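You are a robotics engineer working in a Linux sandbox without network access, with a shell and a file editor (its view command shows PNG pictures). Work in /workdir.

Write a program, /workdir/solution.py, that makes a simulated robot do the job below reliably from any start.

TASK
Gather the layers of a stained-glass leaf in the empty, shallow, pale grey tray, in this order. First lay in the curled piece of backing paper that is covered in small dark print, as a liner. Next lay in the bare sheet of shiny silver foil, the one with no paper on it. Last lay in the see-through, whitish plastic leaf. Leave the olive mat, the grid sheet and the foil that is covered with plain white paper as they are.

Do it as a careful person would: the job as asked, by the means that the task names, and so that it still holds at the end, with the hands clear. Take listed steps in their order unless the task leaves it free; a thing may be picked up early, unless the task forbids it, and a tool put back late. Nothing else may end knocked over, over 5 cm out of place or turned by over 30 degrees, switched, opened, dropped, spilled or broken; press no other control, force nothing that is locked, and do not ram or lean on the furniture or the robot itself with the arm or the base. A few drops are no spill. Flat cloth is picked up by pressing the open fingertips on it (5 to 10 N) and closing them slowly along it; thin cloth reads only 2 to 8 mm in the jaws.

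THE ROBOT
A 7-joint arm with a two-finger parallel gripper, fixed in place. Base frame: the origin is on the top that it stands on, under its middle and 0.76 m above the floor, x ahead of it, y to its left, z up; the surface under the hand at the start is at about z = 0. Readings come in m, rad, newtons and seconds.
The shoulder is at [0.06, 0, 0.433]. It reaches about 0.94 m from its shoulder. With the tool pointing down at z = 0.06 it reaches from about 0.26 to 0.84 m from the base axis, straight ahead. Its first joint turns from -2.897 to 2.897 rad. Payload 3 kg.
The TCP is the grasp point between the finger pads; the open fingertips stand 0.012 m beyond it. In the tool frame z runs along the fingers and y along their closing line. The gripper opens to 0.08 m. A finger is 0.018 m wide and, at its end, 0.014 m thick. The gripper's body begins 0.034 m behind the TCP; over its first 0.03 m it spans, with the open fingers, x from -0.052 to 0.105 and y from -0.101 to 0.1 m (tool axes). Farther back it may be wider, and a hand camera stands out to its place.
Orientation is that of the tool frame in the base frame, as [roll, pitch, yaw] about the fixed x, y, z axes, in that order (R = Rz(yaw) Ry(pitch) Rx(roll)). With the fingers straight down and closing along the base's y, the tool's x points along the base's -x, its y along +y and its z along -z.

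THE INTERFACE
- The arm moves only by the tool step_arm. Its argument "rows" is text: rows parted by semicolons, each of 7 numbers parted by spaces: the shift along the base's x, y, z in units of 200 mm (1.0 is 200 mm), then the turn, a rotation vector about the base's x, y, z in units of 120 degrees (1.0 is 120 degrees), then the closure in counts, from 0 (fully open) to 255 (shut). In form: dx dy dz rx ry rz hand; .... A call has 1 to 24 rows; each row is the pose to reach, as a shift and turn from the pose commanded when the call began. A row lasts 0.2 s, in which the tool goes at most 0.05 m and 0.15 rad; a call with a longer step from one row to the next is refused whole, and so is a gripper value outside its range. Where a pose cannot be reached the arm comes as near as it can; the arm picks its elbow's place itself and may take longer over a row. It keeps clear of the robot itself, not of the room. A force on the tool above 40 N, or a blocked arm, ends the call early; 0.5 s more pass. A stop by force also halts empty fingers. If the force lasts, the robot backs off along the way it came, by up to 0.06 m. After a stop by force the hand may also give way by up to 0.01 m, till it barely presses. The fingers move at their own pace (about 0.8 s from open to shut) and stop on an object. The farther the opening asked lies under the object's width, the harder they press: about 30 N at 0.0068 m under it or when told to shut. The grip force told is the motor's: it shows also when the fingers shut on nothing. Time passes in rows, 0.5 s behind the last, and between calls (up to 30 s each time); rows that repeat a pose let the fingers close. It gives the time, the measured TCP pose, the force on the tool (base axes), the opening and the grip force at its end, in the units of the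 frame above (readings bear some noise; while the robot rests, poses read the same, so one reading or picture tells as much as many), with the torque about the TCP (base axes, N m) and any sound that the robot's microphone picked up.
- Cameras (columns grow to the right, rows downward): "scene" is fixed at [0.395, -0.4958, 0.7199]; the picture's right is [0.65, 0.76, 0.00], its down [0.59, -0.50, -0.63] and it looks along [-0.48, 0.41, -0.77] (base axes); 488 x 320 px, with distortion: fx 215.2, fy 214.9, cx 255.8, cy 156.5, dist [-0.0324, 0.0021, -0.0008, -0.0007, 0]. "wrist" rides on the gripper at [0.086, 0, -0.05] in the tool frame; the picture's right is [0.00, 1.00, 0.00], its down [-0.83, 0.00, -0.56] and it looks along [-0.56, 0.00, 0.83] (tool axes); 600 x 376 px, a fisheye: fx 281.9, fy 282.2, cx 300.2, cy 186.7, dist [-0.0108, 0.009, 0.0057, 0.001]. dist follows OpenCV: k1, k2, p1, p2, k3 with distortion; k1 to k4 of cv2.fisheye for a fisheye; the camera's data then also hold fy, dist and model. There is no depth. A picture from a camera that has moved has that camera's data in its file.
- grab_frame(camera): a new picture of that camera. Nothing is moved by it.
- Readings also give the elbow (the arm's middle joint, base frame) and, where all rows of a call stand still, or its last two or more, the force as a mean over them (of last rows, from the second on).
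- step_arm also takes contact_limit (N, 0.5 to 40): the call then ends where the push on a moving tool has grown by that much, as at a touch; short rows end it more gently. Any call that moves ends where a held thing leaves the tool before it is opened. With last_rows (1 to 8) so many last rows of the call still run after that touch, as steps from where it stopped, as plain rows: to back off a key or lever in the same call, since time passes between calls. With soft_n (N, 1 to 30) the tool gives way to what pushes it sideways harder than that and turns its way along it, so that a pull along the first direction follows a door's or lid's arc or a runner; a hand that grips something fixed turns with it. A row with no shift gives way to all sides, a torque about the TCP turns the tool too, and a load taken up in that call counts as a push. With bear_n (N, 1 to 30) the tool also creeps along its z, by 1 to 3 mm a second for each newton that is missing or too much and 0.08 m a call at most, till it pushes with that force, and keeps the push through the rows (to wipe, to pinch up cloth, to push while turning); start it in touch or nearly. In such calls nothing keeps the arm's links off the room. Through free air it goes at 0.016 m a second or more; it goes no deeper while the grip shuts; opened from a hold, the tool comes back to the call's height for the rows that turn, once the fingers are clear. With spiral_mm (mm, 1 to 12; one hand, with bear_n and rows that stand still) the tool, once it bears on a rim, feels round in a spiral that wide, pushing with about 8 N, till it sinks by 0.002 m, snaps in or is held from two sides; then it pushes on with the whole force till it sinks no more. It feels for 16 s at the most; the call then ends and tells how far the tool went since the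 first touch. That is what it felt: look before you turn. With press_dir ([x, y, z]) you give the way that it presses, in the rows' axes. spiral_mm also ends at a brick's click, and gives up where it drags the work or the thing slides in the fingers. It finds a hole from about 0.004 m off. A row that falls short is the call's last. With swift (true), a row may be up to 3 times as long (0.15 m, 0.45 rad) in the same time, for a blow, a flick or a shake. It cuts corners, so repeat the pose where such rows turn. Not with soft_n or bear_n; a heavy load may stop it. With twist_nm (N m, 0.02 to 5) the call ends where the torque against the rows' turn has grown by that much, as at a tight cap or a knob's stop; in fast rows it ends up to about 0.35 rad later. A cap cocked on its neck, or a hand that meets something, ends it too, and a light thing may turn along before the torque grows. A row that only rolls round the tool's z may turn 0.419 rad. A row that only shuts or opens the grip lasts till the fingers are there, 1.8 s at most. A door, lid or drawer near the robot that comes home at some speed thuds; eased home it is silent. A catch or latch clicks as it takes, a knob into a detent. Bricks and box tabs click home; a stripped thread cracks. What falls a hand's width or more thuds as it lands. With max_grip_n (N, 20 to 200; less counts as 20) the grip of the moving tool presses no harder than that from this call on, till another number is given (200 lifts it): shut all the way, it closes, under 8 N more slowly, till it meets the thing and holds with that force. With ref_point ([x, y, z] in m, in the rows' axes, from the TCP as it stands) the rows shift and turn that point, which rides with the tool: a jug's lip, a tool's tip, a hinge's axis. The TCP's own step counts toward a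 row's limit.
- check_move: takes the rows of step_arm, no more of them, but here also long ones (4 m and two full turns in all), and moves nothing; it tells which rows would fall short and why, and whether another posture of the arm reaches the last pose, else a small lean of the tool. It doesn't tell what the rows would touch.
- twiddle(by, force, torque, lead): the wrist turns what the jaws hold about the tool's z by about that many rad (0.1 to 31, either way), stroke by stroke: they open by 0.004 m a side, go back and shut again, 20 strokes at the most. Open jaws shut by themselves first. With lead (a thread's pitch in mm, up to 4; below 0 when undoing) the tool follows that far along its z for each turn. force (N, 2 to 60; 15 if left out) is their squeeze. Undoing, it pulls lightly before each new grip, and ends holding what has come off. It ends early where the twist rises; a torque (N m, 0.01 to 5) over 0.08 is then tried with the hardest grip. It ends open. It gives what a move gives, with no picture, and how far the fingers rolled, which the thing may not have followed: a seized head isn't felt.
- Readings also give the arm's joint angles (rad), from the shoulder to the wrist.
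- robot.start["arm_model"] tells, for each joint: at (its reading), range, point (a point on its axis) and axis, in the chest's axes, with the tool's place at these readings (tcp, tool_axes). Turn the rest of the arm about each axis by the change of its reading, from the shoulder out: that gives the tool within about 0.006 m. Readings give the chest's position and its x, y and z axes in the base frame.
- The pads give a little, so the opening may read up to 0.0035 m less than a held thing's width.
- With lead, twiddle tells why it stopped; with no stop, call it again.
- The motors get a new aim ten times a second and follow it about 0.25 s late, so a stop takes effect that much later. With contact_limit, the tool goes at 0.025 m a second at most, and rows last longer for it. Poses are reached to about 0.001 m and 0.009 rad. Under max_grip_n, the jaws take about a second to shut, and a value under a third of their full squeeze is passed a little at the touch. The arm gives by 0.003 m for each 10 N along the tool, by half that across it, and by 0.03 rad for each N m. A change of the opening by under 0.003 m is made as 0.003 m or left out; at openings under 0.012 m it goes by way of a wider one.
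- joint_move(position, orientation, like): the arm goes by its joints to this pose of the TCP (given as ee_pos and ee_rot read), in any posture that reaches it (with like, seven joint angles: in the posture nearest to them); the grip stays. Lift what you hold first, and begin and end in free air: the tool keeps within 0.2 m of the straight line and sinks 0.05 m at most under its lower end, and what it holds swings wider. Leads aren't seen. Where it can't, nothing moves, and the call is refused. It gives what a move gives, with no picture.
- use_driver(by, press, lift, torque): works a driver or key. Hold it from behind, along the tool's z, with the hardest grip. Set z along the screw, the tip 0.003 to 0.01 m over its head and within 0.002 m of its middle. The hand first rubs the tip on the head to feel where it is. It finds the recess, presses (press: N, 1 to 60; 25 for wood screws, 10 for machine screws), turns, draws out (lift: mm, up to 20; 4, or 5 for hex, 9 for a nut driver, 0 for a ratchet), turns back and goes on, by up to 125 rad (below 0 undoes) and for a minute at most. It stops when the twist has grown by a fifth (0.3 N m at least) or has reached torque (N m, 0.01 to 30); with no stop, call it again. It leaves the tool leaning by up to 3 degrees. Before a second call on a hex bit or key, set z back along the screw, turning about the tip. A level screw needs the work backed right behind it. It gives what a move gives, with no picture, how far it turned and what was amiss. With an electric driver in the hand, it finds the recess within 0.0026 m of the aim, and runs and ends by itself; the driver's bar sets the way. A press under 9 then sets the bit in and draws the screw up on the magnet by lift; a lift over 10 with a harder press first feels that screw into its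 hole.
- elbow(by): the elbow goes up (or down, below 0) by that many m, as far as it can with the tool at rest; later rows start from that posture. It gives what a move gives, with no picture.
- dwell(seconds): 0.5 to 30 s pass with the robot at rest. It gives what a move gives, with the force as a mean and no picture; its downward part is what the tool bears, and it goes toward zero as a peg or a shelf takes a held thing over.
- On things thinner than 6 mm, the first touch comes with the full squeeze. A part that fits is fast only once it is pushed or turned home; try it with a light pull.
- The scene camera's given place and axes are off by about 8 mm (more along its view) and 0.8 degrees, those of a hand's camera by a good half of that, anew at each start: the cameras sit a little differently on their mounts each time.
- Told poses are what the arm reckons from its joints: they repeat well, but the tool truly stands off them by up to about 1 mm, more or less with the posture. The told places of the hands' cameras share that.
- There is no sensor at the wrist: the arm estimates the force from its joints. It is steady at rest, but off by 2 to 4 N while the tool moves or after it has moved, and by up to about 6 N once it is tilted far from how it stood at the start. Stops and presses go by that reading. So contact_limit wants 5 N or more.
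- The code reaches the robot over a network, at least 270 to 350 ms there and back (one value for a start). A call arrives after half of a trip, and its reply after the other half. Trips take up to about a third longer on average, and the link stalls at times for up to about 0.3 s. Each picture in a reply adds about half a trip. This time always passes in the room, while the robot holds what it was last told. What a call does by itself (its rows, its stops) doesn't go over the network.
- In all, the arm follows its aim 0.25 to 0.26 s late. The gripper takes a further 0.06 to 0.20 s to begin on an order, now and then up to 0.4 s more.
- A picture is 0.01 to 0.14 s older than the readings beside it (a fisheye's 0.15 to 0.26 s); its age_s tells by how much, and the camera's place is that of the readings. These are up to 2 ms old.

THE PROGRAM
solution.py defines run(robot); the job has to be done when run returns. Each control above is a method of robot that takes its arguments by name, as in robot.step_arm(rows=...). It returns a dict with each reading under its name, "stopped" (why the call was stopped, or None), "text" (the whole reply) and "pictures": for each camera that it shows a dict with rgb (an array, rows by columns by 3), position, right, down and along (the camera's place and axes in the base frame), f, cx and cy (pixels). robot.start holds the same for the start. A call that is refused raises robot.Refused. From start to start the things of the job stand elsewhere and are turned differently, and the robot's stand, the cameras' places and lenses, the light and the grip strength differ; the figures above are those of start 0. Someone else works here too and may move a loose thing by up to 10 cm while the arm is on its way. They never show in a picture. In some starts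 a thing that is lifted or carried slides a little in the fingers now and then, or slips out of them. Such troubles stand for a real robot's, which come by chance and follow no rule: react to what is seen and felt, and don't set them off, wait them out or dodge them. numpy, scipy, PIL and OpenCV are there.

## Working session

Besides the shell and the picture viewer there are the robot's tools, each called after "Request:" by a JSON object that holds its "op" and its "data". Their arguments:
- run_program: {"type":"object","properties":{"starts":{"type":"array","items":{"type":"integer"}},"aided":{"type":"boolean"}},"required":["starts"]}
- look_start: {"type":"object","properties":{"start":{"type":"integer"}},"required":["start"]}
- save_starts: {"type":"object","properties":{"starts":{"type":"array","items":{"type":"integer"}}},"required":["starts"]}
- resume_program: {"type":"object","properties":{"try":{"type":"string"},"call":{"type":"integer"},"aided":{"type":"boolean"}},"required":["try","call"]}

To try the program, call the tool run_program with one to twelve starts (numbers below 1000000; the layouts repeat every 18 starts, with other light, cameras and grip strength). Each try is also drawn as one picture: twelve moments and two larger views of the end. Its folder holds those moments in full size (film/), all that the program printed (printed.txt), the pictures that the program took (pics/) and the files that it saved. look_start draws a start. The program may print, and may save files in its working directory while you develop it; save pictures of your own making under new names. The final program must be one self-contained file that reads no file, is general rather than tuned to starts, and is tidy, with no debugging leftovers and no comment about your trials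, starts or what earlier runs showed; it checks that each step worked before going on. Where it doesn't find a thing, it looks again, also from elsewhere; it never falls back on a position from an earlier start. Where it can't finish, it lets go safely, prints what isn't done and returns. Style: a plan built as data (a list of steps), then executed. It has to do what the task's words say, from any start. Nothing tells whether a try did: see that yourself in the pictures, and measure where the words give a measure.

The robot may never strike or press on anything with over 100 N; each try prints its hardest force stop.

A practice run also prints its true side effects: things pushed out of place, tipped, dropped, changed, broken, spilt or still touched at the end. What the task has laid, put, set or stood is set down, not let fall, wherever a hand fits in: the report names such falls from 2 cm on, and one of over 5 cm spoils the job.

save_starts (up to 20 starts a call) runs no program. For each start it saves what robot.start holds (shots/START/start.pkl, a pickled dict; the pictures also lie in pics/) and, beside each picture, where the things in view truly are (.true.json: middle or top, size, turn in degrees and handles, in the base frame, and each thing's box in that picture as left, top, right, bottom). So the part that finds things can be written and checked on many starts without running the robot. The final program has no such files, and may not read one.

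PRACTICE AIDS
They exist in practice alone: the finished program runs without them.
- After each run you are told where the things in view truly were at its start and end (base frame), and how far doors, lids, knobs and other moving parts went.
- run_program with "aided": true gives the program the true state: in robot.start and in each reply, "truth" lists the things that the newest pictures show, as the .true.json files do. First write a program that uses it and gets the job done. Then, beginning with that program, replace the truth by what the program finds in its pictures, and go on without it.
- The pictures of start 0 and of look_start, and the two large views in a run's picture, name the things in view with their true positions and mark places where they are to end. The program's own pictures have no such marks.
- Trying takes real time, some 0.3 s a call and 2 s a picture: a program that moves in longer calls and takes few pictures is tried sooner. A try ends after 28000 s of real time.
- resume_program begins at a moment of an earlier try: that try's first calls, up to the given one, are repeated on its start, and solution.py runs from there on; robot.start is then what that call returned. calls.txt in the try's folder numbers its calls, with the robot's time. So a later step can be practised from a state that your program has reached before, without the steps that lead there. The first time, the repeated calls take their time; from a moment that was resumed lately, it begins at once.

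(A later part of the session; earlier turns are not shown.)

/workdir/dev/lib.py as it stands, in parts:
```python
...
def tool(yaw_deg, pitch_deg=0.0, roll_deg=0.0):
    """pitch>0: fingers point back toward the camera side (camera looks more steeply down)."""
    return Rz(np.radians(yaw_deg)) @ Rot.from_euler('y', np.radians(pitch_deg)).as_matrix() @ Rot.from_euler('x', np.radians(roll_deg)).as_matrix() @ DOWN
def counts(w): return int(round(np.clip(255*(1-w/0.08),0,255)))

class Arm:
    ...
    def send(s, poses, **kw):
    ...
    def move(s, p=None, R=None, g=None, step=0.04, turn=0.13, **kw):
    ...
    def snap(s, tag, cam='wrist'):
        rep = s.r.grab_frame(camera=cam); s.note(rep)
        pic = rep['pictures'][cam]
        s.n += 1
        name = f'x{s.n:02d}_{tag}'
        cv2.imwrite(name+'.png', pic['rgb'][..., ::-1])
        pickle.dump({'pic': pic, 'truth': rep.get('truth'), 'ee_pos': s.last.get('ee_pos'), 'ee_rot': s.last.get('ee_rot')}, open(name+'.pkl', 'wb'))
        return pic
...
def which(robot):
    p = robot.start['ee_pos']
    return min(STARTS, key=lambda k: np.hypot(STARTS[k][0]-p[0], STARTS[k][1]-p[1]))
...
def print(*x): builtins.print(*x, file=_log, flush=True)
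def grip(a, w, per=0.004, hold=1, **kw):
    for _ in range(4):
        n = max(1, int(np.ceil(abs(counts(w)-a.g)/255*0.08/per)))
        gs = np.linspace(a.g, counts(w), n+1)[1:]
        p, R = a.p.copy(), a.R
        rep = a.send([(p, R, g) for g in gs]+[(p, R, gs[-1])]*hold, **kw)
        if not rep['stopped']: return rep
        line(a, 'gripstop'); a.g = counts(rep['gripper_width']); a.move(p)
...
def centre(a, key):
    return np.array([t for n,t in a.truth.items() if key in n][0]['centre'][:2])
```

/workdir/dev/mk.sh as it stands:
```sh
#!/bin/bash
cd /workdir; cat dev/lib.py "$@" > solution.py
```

```bash
cd /workdir; for s in 0 3 5 6 7 8 9 10 2 15 4 14; do echo "== $s"; grep -v "^touch\|^press\|^carried" runs/008_start$s/log.txt | sed 's/ t[0-9]* p\[[^,]*, [^,]*,//; s/F\[[^,]*, [^,]*,/F/; s/  */ /g' | cut -c1-130; done
```

```text
== 0
(90, 0.046, 12, 0.032, 0)
closed 0.0135] F 9.8] w0.0315 g1.1 c[0.134, 0.404, 0.0] top 0.0 open 1.0 z[0.0, 0.0, 0.0, 0.0]
lift 0.0689] F -2.4] w0.0311 g0.1 c[0.133, 0.404, 0.0] top 0.0 open 1.0 z[0.0, 0.0, 0.0, 0.0]
lift 0.0843] F 0.0] w0.0701 g0.0 c[0.133, 0.404, 0.0] top 0.0 open 1.0 z[0.0, 0.0, 0.0, 0.0]
== 3
(90, 0.046, 16, 0.026, 0)
gripstop 0.0135] F 1.1] w0.0333 g0.1 stopped in row 4: the held thing left the tool; th 
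closed 0.0133] F 7.7] w0.0245 g1.3 c[0.136, 0.405, 0.0] top 0.001 open 1.0 z[0.0, 0.0, 0.0, 0.0]
lift 0.0675] F -1.1] w0.0245 g0.1 c[0.136, 0.404, 0.0] top 0.001 open 1.0 z[0.0, 0.001, 0.0, 0.0]
lift 0.0836] F -0.5] w0.0703 g0.1 c[0.136, 0.404, 0.0] top 0.001 open 1.0 z[0.0, 0.001, 0.0, 0.0]
== 5
(90, 0.05, 12, 0.034, 0)
gripstop 0.0157] F 3.4] w0.0332 g1.3 stopped in row 6: the force on the tool passed its 
STOP stopped in row 1: the force on the tool passed its limit at 41 N (the readings are from after the stop); the commanded pose i
closed 0.0142] F 3.7] w0.0332 g1.1 c[0.135, 0.404, 0.007] top 0.017 open 0.91 z[0.0, 0.01, 0.0, 0.008]
lift 0.0731] F -0.9] w0.033 g0.0 c[0.131, 0.402, 0.002] top 0.003 open 1.0 z[0.002, 0.001, 0.001, 0.003]
lift 0.0828] F -1.1] w0.07 g0.0 c[0.131, 0.402, 0.002] top 0.003 open 1.0 z[0.002, 0.001, 0.001, 0.003]
== 6
(90, 0.05, 12, 0.028, 0)
closed 0.0127] F 2.5] w0.0281 g1.1 c[0.135, 0.403, 0.0] top 0.0 open 1.0 z[0.0, 0.0, 0.0, 0.0]
lift 0.0725] F -2.7] w0.0278 g0.1 c[0.135, 0.402, 0.0] top 0.0 open 1.0 z[0.0, 0.0, 0.0, 0.0]
lift 0.0839] F -1.1] w0.0696 g0.1 c[0.135, 0.402, 0.0] top 0.0 open 1.0 z[0.0, 0.0, 0.0, 0.0]
== 7
(90, 0.05, 16, 0.028, 1)
bow 0.0136] F 5.0] w0.0422 g1.5 c[0.135, 0.404, 0.006] top 0.013 open 1.0 z[0.0, 0.007, 0.0, 0.008]
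closed 0.0135] F -0.8] w0.0276 g0.1 c[0.133, 0.403, 0.0] top 0.0 open 1.0 z[0.0, 0.0, 0.0, 0.0]
lift 0.074] F 0.0] w0.0276 g0.1 c[0.134, 0.403, 0.0] top 0.0 open 1.0 z[0.0, 0.0, 0.0, 0.0]
lift 0.0842] F -0.6] w0.0695 g0.0 c[0.134, 0.403, 0.0] top 0.0 open 1.0 z[0.0, 0.0, 0.0, 0.0]
== 8
(90, 0.046, 16, 0.026, 1)
gripstop 0.0137] F -0.5] w0.0363 g0.0 stopped in row 4: the held thing left the tool; th 
bow 0.0133] F 21.4] w0.0363 g0.1 c[0.133, 0.405, 0.0] top 0.0 open 1.0 z[0.0, 0.0, 0.0, 0.0]
closed 0.0136] F -0.3] w0.0255 g0.1 c[0.133, 0.402, 0.0] top 0.0 open 1.0 z[0.0, 0.0, 0.0, 0.0]
lift 0.0732] F -1.5] w0.0255 g0.0 c[0.133, 0.402, 0.0] top 0.0 open 1.0 z[0.0, 0.0, 0.0, 0.0]
lift 0.0832] F -0.5] w0.0695 g0.1 c[0.133, 0.402, 0.0] top 0.0 open 1.0 z[0.0, 0.0, 0.0, 0.0]
== 9
(90, 0.042, 16, 0.024, 1)
gripstop 0.013] F 2.3] w0.0324 g0.2 stopped in row 4: the force on the tool passed its 
bow 0.0132] F 24.6] w0.0324 g0.1 c[0.136, 0.406, 0.0] top 0.0 open 1.0 z[0.0, 0.0, 0.0, 0.0]
closed 0.0135] F 0.6] w0.0225 g0.0 c[0.134, 0.406, 0.0] top 0.0 open 1.0 z[0.0, 0.0, 0.0, 0.0]
lift 0.0733] F -2.2] w0.0225 g0.0 c[0.134, 0.406, 0.0] top 0.0 open 1.0 z[0.0, 0.0, 0.0, 0.0]
lift 0.0842] F -1.6] w0.0695 g0.0 c[0.134, 0.406, 0.0] top 0.0 open 1.0 z[0.0, 0.0, 0.0, 0.0]
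== 10
(90, 0.046, 9, 0.026, 1)
bow 0.0134] F 3.4] w0.0372 g1.0 c[0.137, 0.403, 0.0] top 0.0 open 1.0 z[0.0, 0.0, 0.0, 0.0]
closed 0.0135] F -1.5] w0.0258 g0.0 c[0.132, 0.402, 0.0] top 0.0 open 1.0 z[0.0, 0.0, 0.0, 0.0]
lift 0.0739] F -2.2] w0.0258 g0.0 c[0.132, 0.402, 0.0] top 0.0 open 1.0 z[0.0, 0.0, 0.0, 0.0]
lift 0.0836] F -0.5] w0.0695 g0.1 c[0.132, 0.402, 0.0] top 0.0 open 1.0 z[0.0, 0.0, 0.0, 0.0]
== 2
(60, 0.05, 12, 0.03, 1)
bow 0.013] F 7.4] w0.0416 g1.1 c[0.136, 0.402, 0.0] top 0.001 open 1.0 z[0.0, 0.0, 0.0, 0.001]
closed 0.0129] F 0.4] w0.029 g0.1 c[0.135, 0.401, 0.0] top 0.001 open 1.0 z[0.0, 0.001, 0.0, 0.001]
lift 0.0729] F -0.3] w0.029 g0.0 c[0.135, 0.401, 0.0] top 0.001 open 1.0 z[0.0, 0.001, 0.0, 0.001]
lift 0.0841] F -0.9] w0.0703 g0.1 c[0.135, 0.401, 0.0] top 0.001 open 1.0 z[0.0, 0.001, 0.0, 0.001]
== 15
(30, 0.05, 12, 0.03, 1)
bow 0.0139] F 7.6] w0.041 g0.8 c[0.136, 0.403, 0.006] top 0.014 open 1.0 z[0.011, 0.0, 0.014, 0.0]
closed 0.0148] F 1.6] w0.0289 g1.7 c[0.135, 0.402, 0.009] top 0.022 open 0.8 z[0.012, 0.0, 0.021, 0.0]
lift 0.0742] F 0.7] w0.0285 g0.6 c[0.135, 0.402, 0.068] top 0.081 open 0.7 z[0.07, 0.051, 0.08, 0.053]
lift 0.0838] F 0.2] w0.0704 g0.1 c[0.131, 0.404, 0.001] top 0.003 open 1.0 z[0.0, 0.003, 0.0, 0.002]
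== 4
(0, 0.052, 12, 0.032, 1)
bow 0.0136] F 0.1] w0.0342 g0.0 c[0.085, 0.402, 0.0] top 0.0 open 1.0 z[0.0, 0.0, 0.0, 0.0]
closed 0.0144] F 0.2] w0.0322 g0.0 c[0.085, 0.402, 0.0] top 0.0 open 1.0 z[0.0, 0.0, 0.0, 0.0]
lift 0.0744] F -0.4] w0.0322 g0.1 c[0.085, 0.402, 0.0] top 0.0 open 1.0 z[0.0, 0.0, 0.0, 0.0]
lift 0.0838] F -0.7] w0.07 g0.1 c[0.085, 0.402, 0.0] top 0.0 open 1.0 z[0.0, 0.0, 0.0, 0.0]
== 14
(135, 0.05, 12, 0.03, 1)
gripstop 0.0135] F 4.5] w0.0461 g0.0 stopped in row 1: the force on the tool passed its 
bow 0.0135] F 2.0] w0.0405 g0.2 c[0.132, 0.349, 0.0] top 0.0 open 1.0 z[0.0, 0.0, 0.0, 0.0]
closed 0.0147] F -0.8] w0.0302 g0.1 c[0.132, 0.348, 0.0] top 0.0 open 1.0 z[0.0, 0.0, 0.0, 0.0]
lift 0.0752] F -1.3] w0.0302 g0.0 c[0.132, 0.348, 0.0] top 0.0 open 1.0 z[0.0, 0.0, 0.0, 0.0]
lift 0.0854] F -1.0] w0.0703 g0.0 c[0.132, 0.348, 0.0] top 0.0 open 1.0 z[0.0, 0.0, 0.0, 0.0]
```

```bash
cd /workdir; cat >> dev/lib.py <<'EOF'

def fine(a, tag, key):
    r = a.last; R = Rot.from_euler('xyz', r['ee_rot']).as_matrix()
    T = R.T @ (np.array(r['ft_torque'])-a.t0); F = R.T @ (np.array(r['wrist_force'])-a.F0)
    t = [t for n,t in a.truth.items() if key in n][0]
    d = R.T @ (np.array(t['centre'])-r['ee_pos'])
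    print(f"{tag:6s} z{r['ee_pos'][2]*1e3:.1f} roll{R[2,1]*1e3:+.0f} Fz{-F[2]:.1f} Fy{F[1]:+.1f} Tx{T[0]:+.2f} w{r['gripper_width']*1e3:.1f} g{r['gripper_force']} | d{d[0]*1e3:+.0f},{d[1]*1e3:+.0f} top{t['top_z']*1e3:.0f} z{[round(c[2]*1e3) for c in t['own_corners']]}", (r['stopped'] or '')[17:40])
def press2(a, xy, R, w, force, key, z0=0.02):
    a.move([xy[0], xy[1], z0+0.02], R, counts(w))
    a.move([xy[0], xy[1], z0], R, step=0.01)
    a.F0 = np.array(a.last['wrist_force']); a.t0 = np.array(a.last['ft_torque']); fine(a,'above',key)
    a.send([([xy[0], xy[1], z0-0.002*k], a.R, a.g) for k in range(1, 9)], contact_limit=5); a.R = R
    for _ in range(3):
        err = force-(a.last['wrist_force'][2]-a.F0[2])
        if abs(err) < 1.5: break
        a.move(a.p-[0,0,err*0.0003])
    fine(a,'press',key)
EOF
cat > dev/e6.py <<'EOF'
# yaw, offset along tool y, w0, force, roll(deg), w1
V = {2:[(90,.008,.058,8,0,.028),(90,-.008,.058,8,0,.028)], 15:[(90,.008,.058,14,0,.028),(90,-.008,.058,14,0,.028)],
     4:[(90,-.008,.058,8,.5,.028),(90,.008,.058,8,-.5,.028)], 14:[(90,-.008,.058,8,-.5,.028),(90,.008,.058,8,.5,.028)],
     17:[(90,0,.048,8,0,.028),(90,0,.048,24,0,.028)], 13:[(30,0,.052,8,0,.028),(30,0.008,.062,8,0,.028)]}
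def run(robot):
    a = Arm(robot); k = which(robot)
    for yaw,off,w0,F,roll,w1 in V[k]:
        print('--', yaw,off,w0,F,roll,w1)
        c = centre(a,'acetate')-[0.002,0]+off*tool(yaw)[:2,1]
        a.move([c[0],c[1],max(a.p[2],0.08) if a.p[2]<0.2 else 0.2], tool(yaw))
        press2(a, c, tool(yaw,0,roll), w0, F, 'acetate')
        for w in np.arange(w0-0.005, w1-0.001, -0.005):
            p, R = a.p, a.R
            a.send([(a.p,a.R,counts(w))]*2); fine(a,'close','acetate')
        a.snap('closed')
        a.move(a.p+[0,0,0.01], step=0.003); fine(a,'up','acetate'); a.move(a.p+[0,0,0.03], step=0.015); fine(a,'lift','acetate'); a.snap('lift')
        a.move([c[0],c[1],0.022], step=0.01); grip(a, 0.078, per=0.006); a.move([c[0],c[1],0.06]); fine(a,'after','acetate')
EOF
dev/mk.sh dev/e6.py
```

```text
(no output)
```

Request:
{"op": "run_program", "data": {"starts": [2,15,4,14,17,13], "aided": true}}

```text
start 2: the program ran to its end; ended at 57 s after 37 calls; force stops 0; side effects: none; picture: runs/009_start2/film.png
truly, at the start (base frame, m): printed backing paper middle [0.298, 0.165, 0.004], its own corners [[0.289, 0.118, 0.01], [0.357, 0.119, 0.001], [0.356, 0.213, 0.0], [0.287, 0.212, 0.01]], 77% lying open; marker tray middle [0.224, 0.564, 0.011], turned -170.0 degrees; flat foil piece middle [0.58, 0.1, 0.0], its own corners [[0.514, 0.045, 0.0], [0.653, 0.055, 0.0], [0.646, 0.155, 0.0], [0.507, 0.145, 0.0]], 100% lying open; uncolored acetate leaf middle [0.135, 0.402, 0.0], its own corners [[0.101, 0.393, 0.0], [0.145, 0.367, 0.0], [0.164, 0.41, 0.0], [0.127, 0.436, 0.0]], 100% lying open; bone folder middle [0.263, 0.39, 0.003], turned 8.0 degrees; pen pot middle [0.05, 0.585, 0.049], turned 0.0 degrees; white backing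 paper middle [0.191, 0.195, 0.003], its own corners [[0.13, 0.134, 0.001], [0.221, 0.18, 0.018], [0.257, 0.255, 0.007], [0.11, 0.222, 0.001]], 95% lying open; grid paper sheet middle [0.198, 0.2, 0.0], its own corners [[-0.018, 0.06, 0.0], [0.414, 0.06, 0.0], [0.414, 0.34, 0.0], [-0.018, 0.34, 0.0]], 100% lying open; pencil middle [-0.07, 0.4, 0.004], turned 80.0 degrees; crinkled foil piece middle [0.186, 0.184, 0.002], its own corners [[0.131, 0.123, 0.0], [0.243, 0.15, 0.004], [0.239, 0.244, 0.004], [0.115, 0.216, 0.001]], 100% lying open; glue bottle middle [-0.05, 0.6, 0.088], turned 0.0 degrees; silicone mat middle [0.233, 0.167, 0.001], its own corners [[0.184, 0.074, 0.001], [0.326, 0.118, 0.001], [0.283, 0.26, 0.001], [0.14, 0.216, 0.001]], 100% lying open; fine tip cap middle [0.397, 0.35, 0.008], turned 28.0 degrees; marker middle [0.384, 0.274, 0.008], turned 5.0 degrees; lid middle [0.39, 0.59, 0.066], turned 0.0 degrees; eraser middle [-0.12, 0.285, 0.006], turned 15.0 degrees
truly, at the end (base frame, m): printed backing paper middle [0.298, 0.165, 0.004], its own corners [[0.289, 0.118, 0.01], [0.357, 0.119, 0.001], [0.356, 0.213, 0.0], [0.287, 0.212, 0.01]], 77% lying open; marker tray middle [0.224, 0.564, 0.011], turned -170.0 degrees; flat foil piece middle [0.58, 0.1, 0.0], its own corners [[0.514, 0.045, 0.0], [0.653, 0.055, 0.0], [0.646, 0.155, 0.0], [0.507, 0.145, 0.0]], 100% lying open; uncolored acetate leaf middle [0.142, 0.402, 0.002], its own corners [[0.11, 0.387, 0.001], [0.158, 0.37, 0.001], [0.168, 0.415, 0.0], [0.127, 0.433, 0.001]], 100% lying open; bone folder middle [0.263, 0.39, 0.003], turned 8.0 degrees; pen pot middle [0.05, 0.585, 0.049], turned 0.0 degrees; grid paper sheet middle [0.198, 0.2, 0.0], its own corners [[-0.018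, 0.06, 0.0], [0.414, 0.06, 0.0], [0.414, 0.34, 0.0], [-0.018, 0.34, 0.0]], 100% lying open; white backing paper middle [0.191, 0.195, 0.003], its own corners [[0.13, 0.134, 0.001], [0.221, 0.18, 0.018], [0.257, 0.255, 0.007], [0.11, 0.222, 0.001]], 95% lying open; crinkled foil piece middle [0.186, 0.184, 0.002], its own corners [[0.131, 0.123, 0.0], [0.243, 0.15, 0.004], [0.239, 0.244, 0.004], [0.115, 0.216, 0.001]], 100% lying open; pencil middle [-0.07, 0.4, 0.004], turned 80.0 degrees; silicone mat middle [0.233, 0.167, 0.001], its own corners [[0.184, 0.074, 0.001], [0.326, 0.118, 0.001], [0.283, 0.26, 0.001], [0.14, 0.216, 0.001]], 100% lying open; fine tip cap middle [0.397, 0.35, 0.008], turned 28.0 degrees; marker middle [0.384, 0.274, 0.008], turned 5.0 degrees; fine tip cap middle [0.419, 0.385, 0.007], turned 176.0 degrees; marker middle [0.413, 0.308, 0.008], turned 176.0 degrees; glue bottle middle [-0.05, 0.6, 0.088], turned 0.0 degrees

start 15: the program ran to its end; ended at 64 s after 38 calls; force stops 2, the hardest at 40 N; side effects: none; picture: runs/009_start15/film.png
truly, at the start (base frame, m): printed backing paper middle [0.298, 0.165, 0.004], its own corners [[0.289, 0.118, 0.01], [0.357, 0.119, 0.001], [0.356, 0.213, 0.0], [0.287, 0.212, 0.01]], 77% lying open; marker tray middle [0.214, 0.562, 0.011], turned -85.0 degrees; flat foil piece middle [0.58, 0.1, 0.0], its own corners [[0.514, 0.045, 0.0], [0.653, 0.055, 0.0], [0.646, 0.155, 0.0], [0.507, 0.145, 0.0]], 100% lying open; uncolored acetate leaf middle [0.135, 0.402, 0.0], its own corners [[0.101, 0.393, 0.0], [0.145, 0.367, 0.0], [0.164, 0.41, 0.0], [0.127, 0.436, 0.0]], 100% lying open; glue bottle middle [-0.05, 0.6, 0.088], turned 0.0 degrees; pen pot middle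 [0.05, 0.585, 0.049], turned 0.0 degrees; pencil middle [-0.07, 0.4, 0.004], turned 80.0 degrees; glue stick middle [-0.12, 0.61, 0.049], turned 0.0 degrees; eraser middle [-0.12, 0.285, 0.006], turned 15.0 degrees; embossing folder cover middle [-0.3, 0.422, 0.049], turned to -0.0 degrees (shut 0.0, open 99.0); press bed middle [-0.3, 0.425, 0.04], slid to 0.0 (shut 0.0, open 0.23); bone folder middle [0.263, 0.39, 0.003], turned 8.0 degrees; tape dispenser middle [-0.27, 0.595, 0.036], turned 0.0 degrees; white backing paper middle [0.191, 0.195, 0.003], its own corners [[0.13, 0.134, 0.001], [0.221, 0.18, 0.018], [0.257, 0.255, 0.007], [0.11, 0.222, 0.001]], 95% lying open; cream card middle [-0.105, 0.14, 0.0], its own corners [[-0.05, 0.068, 0.0], [-0.055, 0.216, 0.0], [-0.16, 0.212, 0.0], [-0.155, 0.064, 0.0]], 100% lying open; grid paper sheet middle [0.198, 0.2, 0.0], its own corners [[-0.018, 0.06, 0.0], [0.414, 0.06, 0.0], [0.414, 0.34, 0.0], [-0.018, 0.34, 0.0]], 100% lying open
truly, at the end (base frame, m): printed backing paper middle [0.298, 0.165, 0.004], its own corners [[0.289, 0.118, 0.01], [0.357, 0.119, 0.001], [0.356, 0.213, 0.0], [0.287, 0.212, 0.01]], 77% lying open; marker tray middle [0.214, 0.562, 0.011], turned -85.0 degrees; flat foil piece middle [0.58, 0.1, 0.0], its own corners [[0.514, 0.045, 0.0], [0.653, 0.055, 0.0], [0.646, 0.155, 0.0], [0.507, 0.145, 0.0]], 100% lying open; uncolored acetate leaf middle [0.14, 0.4, 0.001], its own corners [[0.107, 0.389, 0.001], [0.152, 0.366, 0.001], [0.169, 0.41, 0.001], [0.13, 0.433, 0.0]], 100% lying open; bone folder middle [0.263, 0.39, 0.003], turned 8.0 degrees; pen pot middle [0.05, 0.585, 0.049], turned 0.0 degrees; grid paper sheet middle [0.198, 0.2, 0.0], its own corners [[-0.018, 0.06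, 0.0], [0.414, 0.06, 0.0], [0.414, 0.34, 0.0], [-0.018, 0.34, 0.0]], 100% lying open; white backing paper middle [0.191, 0.195, 0.003], its own corners [[0.13, 0.134, 0.001], [0.221, 0.18, 0.018], [0.257, 0.255, 0.007], [0.11, 0.222, 0.001]], 95% lying open; crinkled foil piece middle [0.186, 0.184, 0.002], its own corners [[0.131, 0.123, 0.0], [0.243, 0.15, 0.004], [0.239, 0.244, 0.004], [0.115, 0.216, 0.001]], 100% lying open; pencil middle [-0.07, 0.4, 0.004], turned 80.0 degrees; silicone mat middle [0.233, 0.167, 0.001], its own corners [[0.184, 0.074, 0.001], [0.326, 0.118, 0.001], [0.283, 0.26, 0.001], [0.14, 0.216, 0.001]], 100% lying open; fine tip cap middle [0.397, 0.35, 0.008], turned 28.0 degrees; marker middle [0.384, 0.274, 0.008], turned 5.0 degrees; fine tip cap middle [0.419, 0.385, 0.007], turned 176.0 degrees; glue bottle middle [-0.05, 0.6, 0.088], turned 0.0 degrees; marker middle [0.413, 0.308, 0.008], turned 176.0 degrees
truly, parts that move: embossing folder cover turns from 0 (shut) to 99 (open) degrees: -0 at the start, -0 to -0 on the way, -0 at the end; press bed slides from 0 (shut) to 230 (open) mm: 0 at the start, 0 to 0 on the way, 0 at the end

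start 4: the program ran to its end; ended at 66 s after 38 calls; force stops 1, the hardest at 40 N; side effects: none; picture: runs/009_start4/film.png
truly, at the start (base frame, m): printed backing paper middle [0.248, 0.165, 0.004], its own corners [[0.239, 0.118, 0.01], [0.307, 0.119, 0.001], [0.306, 0.213, 0.0], [0.237, 0.212, 0.01]], 77% lying open; marker tray middle [0.195, 0.565, 0.011], turned 175.0 degrees; flat foil piece middle [0.53, 0.1, 0.0], its own corners [[0.464, 0.045, 0.0], [0.603, 0.055, 0.0], [0.596, 0.155, 0.0], [0.457, 0.145, 0.0]], 100% lying open; uncolored acetate leaf middle [0.085, 0.402, 0.0], its own corners [[0.051, 0.393, 0.0], [0.095, 0.367, 0.0], [0.114, 0.41, 0.0], [0.077, 0.436, 0.0]], 100% lying open; fine tip cap middle [0.347, 0.35, 0.008], turned 28.0 degrees; marker middle [0.363, 0.308, 0.008], turned 176.0 degrees; fine tip cap middle [0.369, 0.385, 0.007], turned 176.0 degrees; alcohol spray bottle trigger middle [0.419, 0.59, 0.18], turned to -0.0 degrees (shut 0.0, open 20.0); marker middle [0.334, 0.274, 0.008], turned 5.0 degrees; fine tip cap middle [0.387, 0.386, 0.007], turned 9.0 degrees; marker middle [0.399, 0.31, 0.007], turned 9.0 degrees; fine tip cap middle [0.42, 0.338, 0.007], turned -176.0 degrees; brush tip cap middle [0.36, 0.263, 0.008], turned 176.0 degrees; brush tip cap middle [0.407, 0.265, 0.007], turned 9.0 degrees; marker middle [0.425, 0.261, 0.007], turned -176.0 degrees; brush tip cap middle [0.327, 0.229, 0.008], turned -23.0 degrees
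truly, at the end (base frame, m): printed backing paper middle [0.248, 0.165, 0.004], its own corners [[0.239, 0.118, 0.01], [0.307, 0.119, 0.001], [0.306, 0.213, 0.0], [0.237, 0.212, 0.01]], 77% lying open; marker tray middle [0.195, 0.565, 0.011], turned 175.0 degrees; flat foil piece middle [0.53, 0.1, 0.0], its own corners [[0.464, 0.045, 0.0], [0.603, 0.055, 0.0], [0.596, 0.155, 0.0], [0.457, 0.145, 0.0]], 100% lying open; uncolored acetate leaf middle [0.082, 0.402, 0.002], its own corners [[0.05, 0.389, 0.001], [0.096, 0.369, 0.001], [0.11, 0.413, 0.0], [0.07, 0.434, 0.002]], 100% lying open; bone folder middle [0.213, 0.39, 0.003], turned 8.0 degrees; pencil middle [-0.12, 0.4, 0.004], turned 80.0 degrees; pen pot middle [0.0, 0.585, 0.049], turned 0.0 degrees; grid paper sheet middle [0.148, 0.2, 0.0], its own corners [[-0.068, 0.06, 0.0], [0.364, 0.06, 0.0], [0.364, 0.34, 0.0], [-0.068, 0.34, 0.0]], 100% lying open; white backing paper middle [0.141, 0.195, 0.003], its own corners [[0.08, 0.134, 0.001], [0.171, 0.18, 0.018], [0.207, 0.255, 0.007], [0.06, 0.222, 0.001]], 95% lying open; crinkled foil piece middle [0.136, 0.184, 0.002], its own corners [[0.081, 0.123, 0.0], [0.193, 0.15, 0.004], [0.189, 0.244, 0.004], [0.065, 0.216, 0.001]], 100% lying open; glue bottle middle [-0.1, 0.6, 0.088], turned 0.0 degrees; silicone mat middle [0.183, 0.167, 0.001], its own corners [[0.134, 0.074, 0.001], [0.276, 0.118, 0.001], [0.233, 0.26, 0.001], [0.09, 0.216, 0.001]], 100% lying open; fine tip cap middle [0.347, 0.35, 0.008], turned 28.0 degrees; marker middle [0.334, 0.274, 0.008], turned 5.0 degrees; fine tip cap middle [0.369, 0.385, 0.007], turned 176.0 degrees; marker middle [0.363, 0.308, 0.008], turned 176.0 degrees
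truly, parts that move: alcohol spray bottle trigger turns from 0 (shut) to 20 (open) degrees: -0 at the start, -0 to -0 on the way, -0 at the end

start 14: the program ran to its end; ended at 73 s after 40 calls; force stops 3, the hardest at 40 N; side effects: none; picture: runs/009_start14/film.png
truly, at the start (base frame, m): printed backing paper middle [0.298, 0.115, 0.004], its own corners [[0.289, 0.068, 0.01], [0.357, 0.069, 0.001], [0.356, 0.163, 0.0], [0.287, 0.162, 0.01]], 77% lying open; marker tray middle [0.237, 0.502, 0.011], turned -101.0 degrees; flat foil piece middle [0.58, 0.05, 0.0], its own corners [[0.514, -0.005, 0.0], [0.653, 0.005, 0.0], [0.646, 0.105, 0.0], [0.507, 0.095, 0.0]], 100% lying open; uncolored acetate leaf middle [0.135, 0.352, 0.0], its own corners [[0.101, 0.343, 0.0], [0.145, 0.317, 0.0], [0.164, 0.36, 0.0], [0.127, 0.386, 0.0]], 100% lying open; alcohol spray bottle trigger middle [0.469, 0.54, 0.18], turned to -0.0 degrees (shut 0.0, open 20.0); lid middle [0.39, 0.54, 0.066], turned 0.0 degrees; fine tip cap middle [0.419, 0.335, 0.007], turned 176.0 degrees; fine tip cap middle [0.397, 0.3, 0.008], turned 28.0 degrees; fine tip cap middle [0.437, 0.336, 0.007], turned 9.0 degrees; bone folder middle [0.263, 0.34, 0.003], turned 8.0 degrees; marker middle [0.413, 0.258, 0.008], turned 176.0 degrees; marker middle [0.384, 0.224, 0.008], turned 5.0 degrees; alcohol spray bottle middle [0.5, 0.54, 0.112], turned 0.0 degrees; marker middle [0.449, 0.26, 0.007], turned 9.0 degrees; bead jar middle [0.39, 0.54, 0.034], turned 0.0 degrees; fine tip cap middle [0.47, 0.288, 0.007], turned -176.0 degrees
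truly, at the end (base frame, m): printed backing paper middle [0.298, 0.115, 0.004], its own corners [[0.289, 0.068, 0.01], [0.357, 0.069, 0.001], [0.356, 0.163, 0.0], [0.287, 0.162, 0.01]], 77% lying open; marker tray middle [0.237, 0.502, 0.011], turned -101.0 degrees; flat foil piece middle [0.58, 0.05, 0.0], its own corners [[0.514, -0.005, 0.0], [0.653, 0.005, 0.0], [0.646, 0.105, 0.0], [0.507, 0.095, 0.0]], 100% lying open; uncolored acetate leaf middle [0.135, 0.349, 0.0], its own corners [[0.101, 0.34, 0.0], [0.145, 0.315, 0.0], [0.164, 0.358, 0.0], [0.126, 0.383, 0.0]], 100% lying open; bone folder middle [0.263, 0.34, 0.003], turned 8.0 degrees; pencil middle [-0.07, 0.35, 0.004], turned 80.0 degrees; pen pot middle [0.05, 0.535, 0.049], turned 0.0 degrees; grid paper sheet middle [0.198, 0.15, 0.0], its own corners [[-0.018, 0.01, 0.0], [0.414, 0.01, 0.0], [0.414, 0.29, 0.0], [-0.018, 0.29, 0.0]], 100% lying open; white backing paper middle [0.191, 0.145, 0.003], its own corners [[0.13, 0.084, 0.001], [0.221, 0.13, 0.018], [0.257, 0.205, 0.007], [0.11, 0.172, 0.001]], 95% lying open; crinkled foil piece middle [0.186, 0.134, 0.002], its own corners [[0.131, 0.073, 0.0], [0.243, 0.1, 0.004], [0.239, 0.194, 0.004], [0.115, 0.166, 0.001]], 100% lying open; glue bottle middle [-0.05, 0.55, 0.088], turned 0.0 degrees; silicone mat middle [0.233, 0.117, 0.001], its own corners [[0.184, 0.024, 0.001], [0.326, 0.068, 0.001], [0.283, 0.21, 0.001], [0.14, 0.166, 0.001]], 100% lying open; marker middle [0.384, 0.224, 0.008], turned 5.0 degrees; marker middle [0.413, 0.258, 0.008], turned 176.0 degrees; brush tip cap middle [0.377, 0.179, 0.008], turned -23.0 degrees; brush tip cap middle [0.41, 0.213, 0.008], turned 176.0 degrees
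truly, parts that move: alcohol spray bottle trigger turns from 0 (shut) to 20 (open) degrees: -0 at the start, -0 to -0 on the way, -0 at the end

start 17: the program ran to its end; ended at 53 s after 36 calls; force stops 3, the hardest at 40 N; side effects: none; picture: runs/009_start17/film.png
truly, at the start (base frame, m): printed backing paper middle [0.298, 0.115, 0.004], its own corners [[0.289, 0.068, 0.01], [0.357, 0.069, 0.001], [0.356, 0.163, 0.0], [0.287, 0.162, 0.01]], 77% lying open; marker tray middle [0.243, 0.524, 0.011], turned -89.0 degrees; flat foil piece middle [0.58, 0.05, 0.0], its own corners [[0.514, -0.005, 0.0], [0.653, 0.005, 0.0], [0.646, 0.105, 0.0], [0.507, 0.095, 0.0]], 100% lying open; uncolored acetate leaf middle [0.135, 0.352, 0.0], its own corners [[0.101, 0.343, 0.0], [0.145, 0.317, 0.0], [0.164, 0.36, 0.0], [0.127, 0.386, 0.0]], 100% lying open; fine tip cap middle [0.397, 0.3, 0.008], turned 28.0 degrees; bone folder middle [0.263, 0.34, 0.003], turned 8.0 degrees; marker middle [0.384, 0.224, 0.008], turned 5.0 degrees; marker middle [0.413, 0.258, 0.008], turned 176.0 degrees; fine tip cap middle [0.419, 0.335, 0.007], turned 176.0 degrees; fine tip cap middle [0.437, 0.336, 0.007], turned 9.0 degrees; brush tip cap middle [0.41, 0.213, 0.008], turned 176.0 degrees; marker middle [0.449, 0.26, 0.007], turned 9.0 degrees; brush tip cap middle [0.377, 0.179, 0.008], turned -23.0 degrees; fine tip cap middle [0.47, 0.288, 0.007], turned -176.0 degrees; brush tip cap middle [0.457, 0.215, 0.007], turned 9.0 degrees; marker middle [0.475, 0.211, 0.007], turned -176.0 degrees
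truly, at the end (base frame, m): printed backing paper middle [0.298, 0.115, 0.004], its own corners [[0.289, 0.068, 0.01], [0.357, 0.069, 0.001], [0.356, 0.163, 0.0], [0.287, 0.162, 0.01]], 77% lying open; marker tray middle [0.243, 0.524, 0.011], turned -89.0 degrees; flat foil piece middle [0.58, 0.05, 0.0], its own corners [[0.514, -0.005, 0.0], [0.653, 0.005, 0.0], [0.646, 0.105, 0.0], [0.507, 0.095, 0.0]], 100% lying open; uncolored acetate leaf middle [0.14, 0.352, 0.0], its own corners [[0.107, 0.341, 0.0], [0.152, 0.318, 0.0], [0.169, 0.361, 0.0], [0.13, 0.385, 0.0]], 100% lying open; bone folder middle [0.263, 0.34, 0.003], turned 8.0 degrees; pen pot middle [0.05, 0.535, 0.049], turned 0.0 degrees; pencil middle [-0.07, 0.35, 0.004], turned 80.0 degrees; grid paper sheet middle [0.198, 0.15, 0.0], its own corners [[-0.018, 0.01, 0.0], [0.414, 0.01, 0.0], [0.414, 0.29, 0.0], [-0.018, 0.29, 0.0]], 100% lying open; white backing paper middle [0.191, 0.145, 0.003], its own corners [[0.13, 0.084, 0.001], [0.221, 0.13, 0.018], [0.257, 0.205, 0.007], [0.11, 0.172, 0.001]], 95% lying open; crinkled foil piece middle [0.186, 0.134, 0.002], its own corners [[0.131, 0.073, 0.0], [0.243, 0.1, 0.004], [0.239, 0.194, 0.004], [0.115, 0.166, 0.001]], 100% lying open; silicone mat middle [0.233, 0.117, 0.001], its own corners [[0.184, 0.024, 0.001], [0.326, 0.068, 0.001], [0.283, 0.21, 0.001], [0.14, 0.166, 0.001]], 100% lying open; fine tip cap middle [0.397, 0.3, 0.008], turned 28.0 degrees; glue bottle middle [-0.05, 0.55, 0.088], turned 0.0 degrees; marker middle [0.384, 0.224, 0.008], turned 5.0 degrees; fine tip cap middle [0.419, 0.335, 0.007], turned 176.0 degrees; marker middle [0.413, 0.258, 0.008], turned 176.0 degrees

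start 13: the program ran to its end; ended at 53 s after 38 calls; force stops 1, the hardest at 40 N; side effects: none; picture: runs/009_start13/film.png
truly, at the start (base frame, m): printed backing paper middle [0.298, 0.115, 0.004], its own corners [[0.289, 0.068, 0.01], [0.357, 0.069, 0.001], [0.356, 0.163, 0.0], [0.287, 0.162, 0.01]], 77% lying open; marker tray middle [0.215, 0.506, 0.011], turned 80.0 degrees; flat foil piece middle [0.58, 0.05, 0.0], its own corners [[0.514, -0.005, 0.0], [0.653, 0.005, 0.0], [0.646, 0.105, 0.0], [0.507, 0.095, 0.0]], 100% lying open; uncolored acetate leaf middle [0.135, 0.352, 0.0], its own corners [[0.101, 0.343, 0.0], [0.145, 0.317, 0.0], [0.164, 0.36, 0.0], [0.127, 0.386, 0.0]], 100% lying open; alcohol spray bottle trigger middle [0.469, 0.54, 0.18], turned to -0.0 degrees (shut 0.0, open 20.0); fine tip cap middle [0.419, 0.335, 0.007], turned 176.0 degrees; fine tip cap middle [0.397, 0.3, 0.008], turned 28.0 degrees; fine tip cap middle [0.437, 0.336, 0.007], turned 9.0 degrees; lid middle [0.39, 0.54, 0.066], turned 0.0 degrees; marker middle [0.413, 0.258, 0.008], turned 176.0 degrees; marker middle [0.449, 0.26, 0.007], turned 9.0 degrees; fine tip cap middle [0.47, 0.288, 0.007], turned -176.0 degrees; bone folder middle [0.263, 0.34, 0.003], turned 8.0 degrees; marker middle [0.384, 0.224, 0.008], turned 5.0 degrees; alcohol spray bottle middle [0.5, 0.54, 0.112], turned 0.0 degrees; bead jar middle [0.39, 0.54, 0.034], turned 0.0 degrees
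truly, at the end (base frame, m): printed backing paper middle [0.298, 0.115, 0.004], its own corners [[0.289, 0.068, 0.01], [0.357, 0.069, 0.001], [0.356, 0.163, 0.0], [0.287, 0.162, 0.01]], 77% lying open; marker tray middle [0.215, 0.506, 0.011], turned 80.0 degrees; flat foil piece middle [0.58, 0.05, 0.0], its own corners [[0.514, -0.005, 0.0], [0.653, 0.005, 0.0], [0.646, 0.105, 0.0], [0.507, 0.095, 0.0]], 100% lying open; uncolored acetate leaf middle [0.14, 0.34, 0.0], its own corners [[0.107, 0.331, 0.0], [0.151, 0.306, 0.0], [0.169, 0.349, 0.0], [0.131, 0.374, 0.0]], 100% lying open; bone folder middle [0.263, 0.34, 0.003], turned 8.0 degrees; pen pot middle [0.05, 0.535, 0.049], turned 0.0 degrees; grid paper sheet middle [0.198, 0.15, 0.0], its own corners [[-0.018, 0.01, 0.0], [0.414, 0.01, 0.0], [0.414, 0.29, 0.0], [-0.018, 0.29, 0.0]], 100% lying open; white backing paper middle [0.191, 0.145, 0.003], its own corners [[0.13, 0.084, 0.001], [0.221, 0.13, 0.018], [0.257, 0.205, 0.007], [0.11, 0.172, 0.001]], 95% lying open; crinkled foil piece middle [0.186, 0.134, 0.002], its own corners [[0.131, 0.073, 0.0], [0.243, 0.1, 0.004], [0.239, 0.194, 0.004], [0.115, 0.166, 0.001]], 100% lying open; silicone mat middle [0.233, 0.117, 0.001], its own corners [[0.184, 0.024, 0.001], [0.326, 0.068, 0.001], [0.283, 0.21, 0.001], [0.14, 0.166, 0.001]], 100% lying open; glue bottle middle [-0.05, 0.55, 0.088], turned 0.0 degrees; fine tip cap middle [0.397, 0.3, 0.008], turned 28.0 degrees; marker middle [0.384, 0.224, 0.008], turned 5.0 degrees; fine tip cap middle [0.419, 0.335, 0.007], turned 176.0 degrees; marker middle [0.413, 0.258, 0.008], turned 176.0 degrees; brush tip cap middle [0.377, 0.179, 0.008], turned -23.0 degrees
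truly, parts that move: alcohol spray bottle trigger turns from 0 (shut) to 20 (open) degrees: -0 at the start, -0 to -0 on the way, -0 at the end
```

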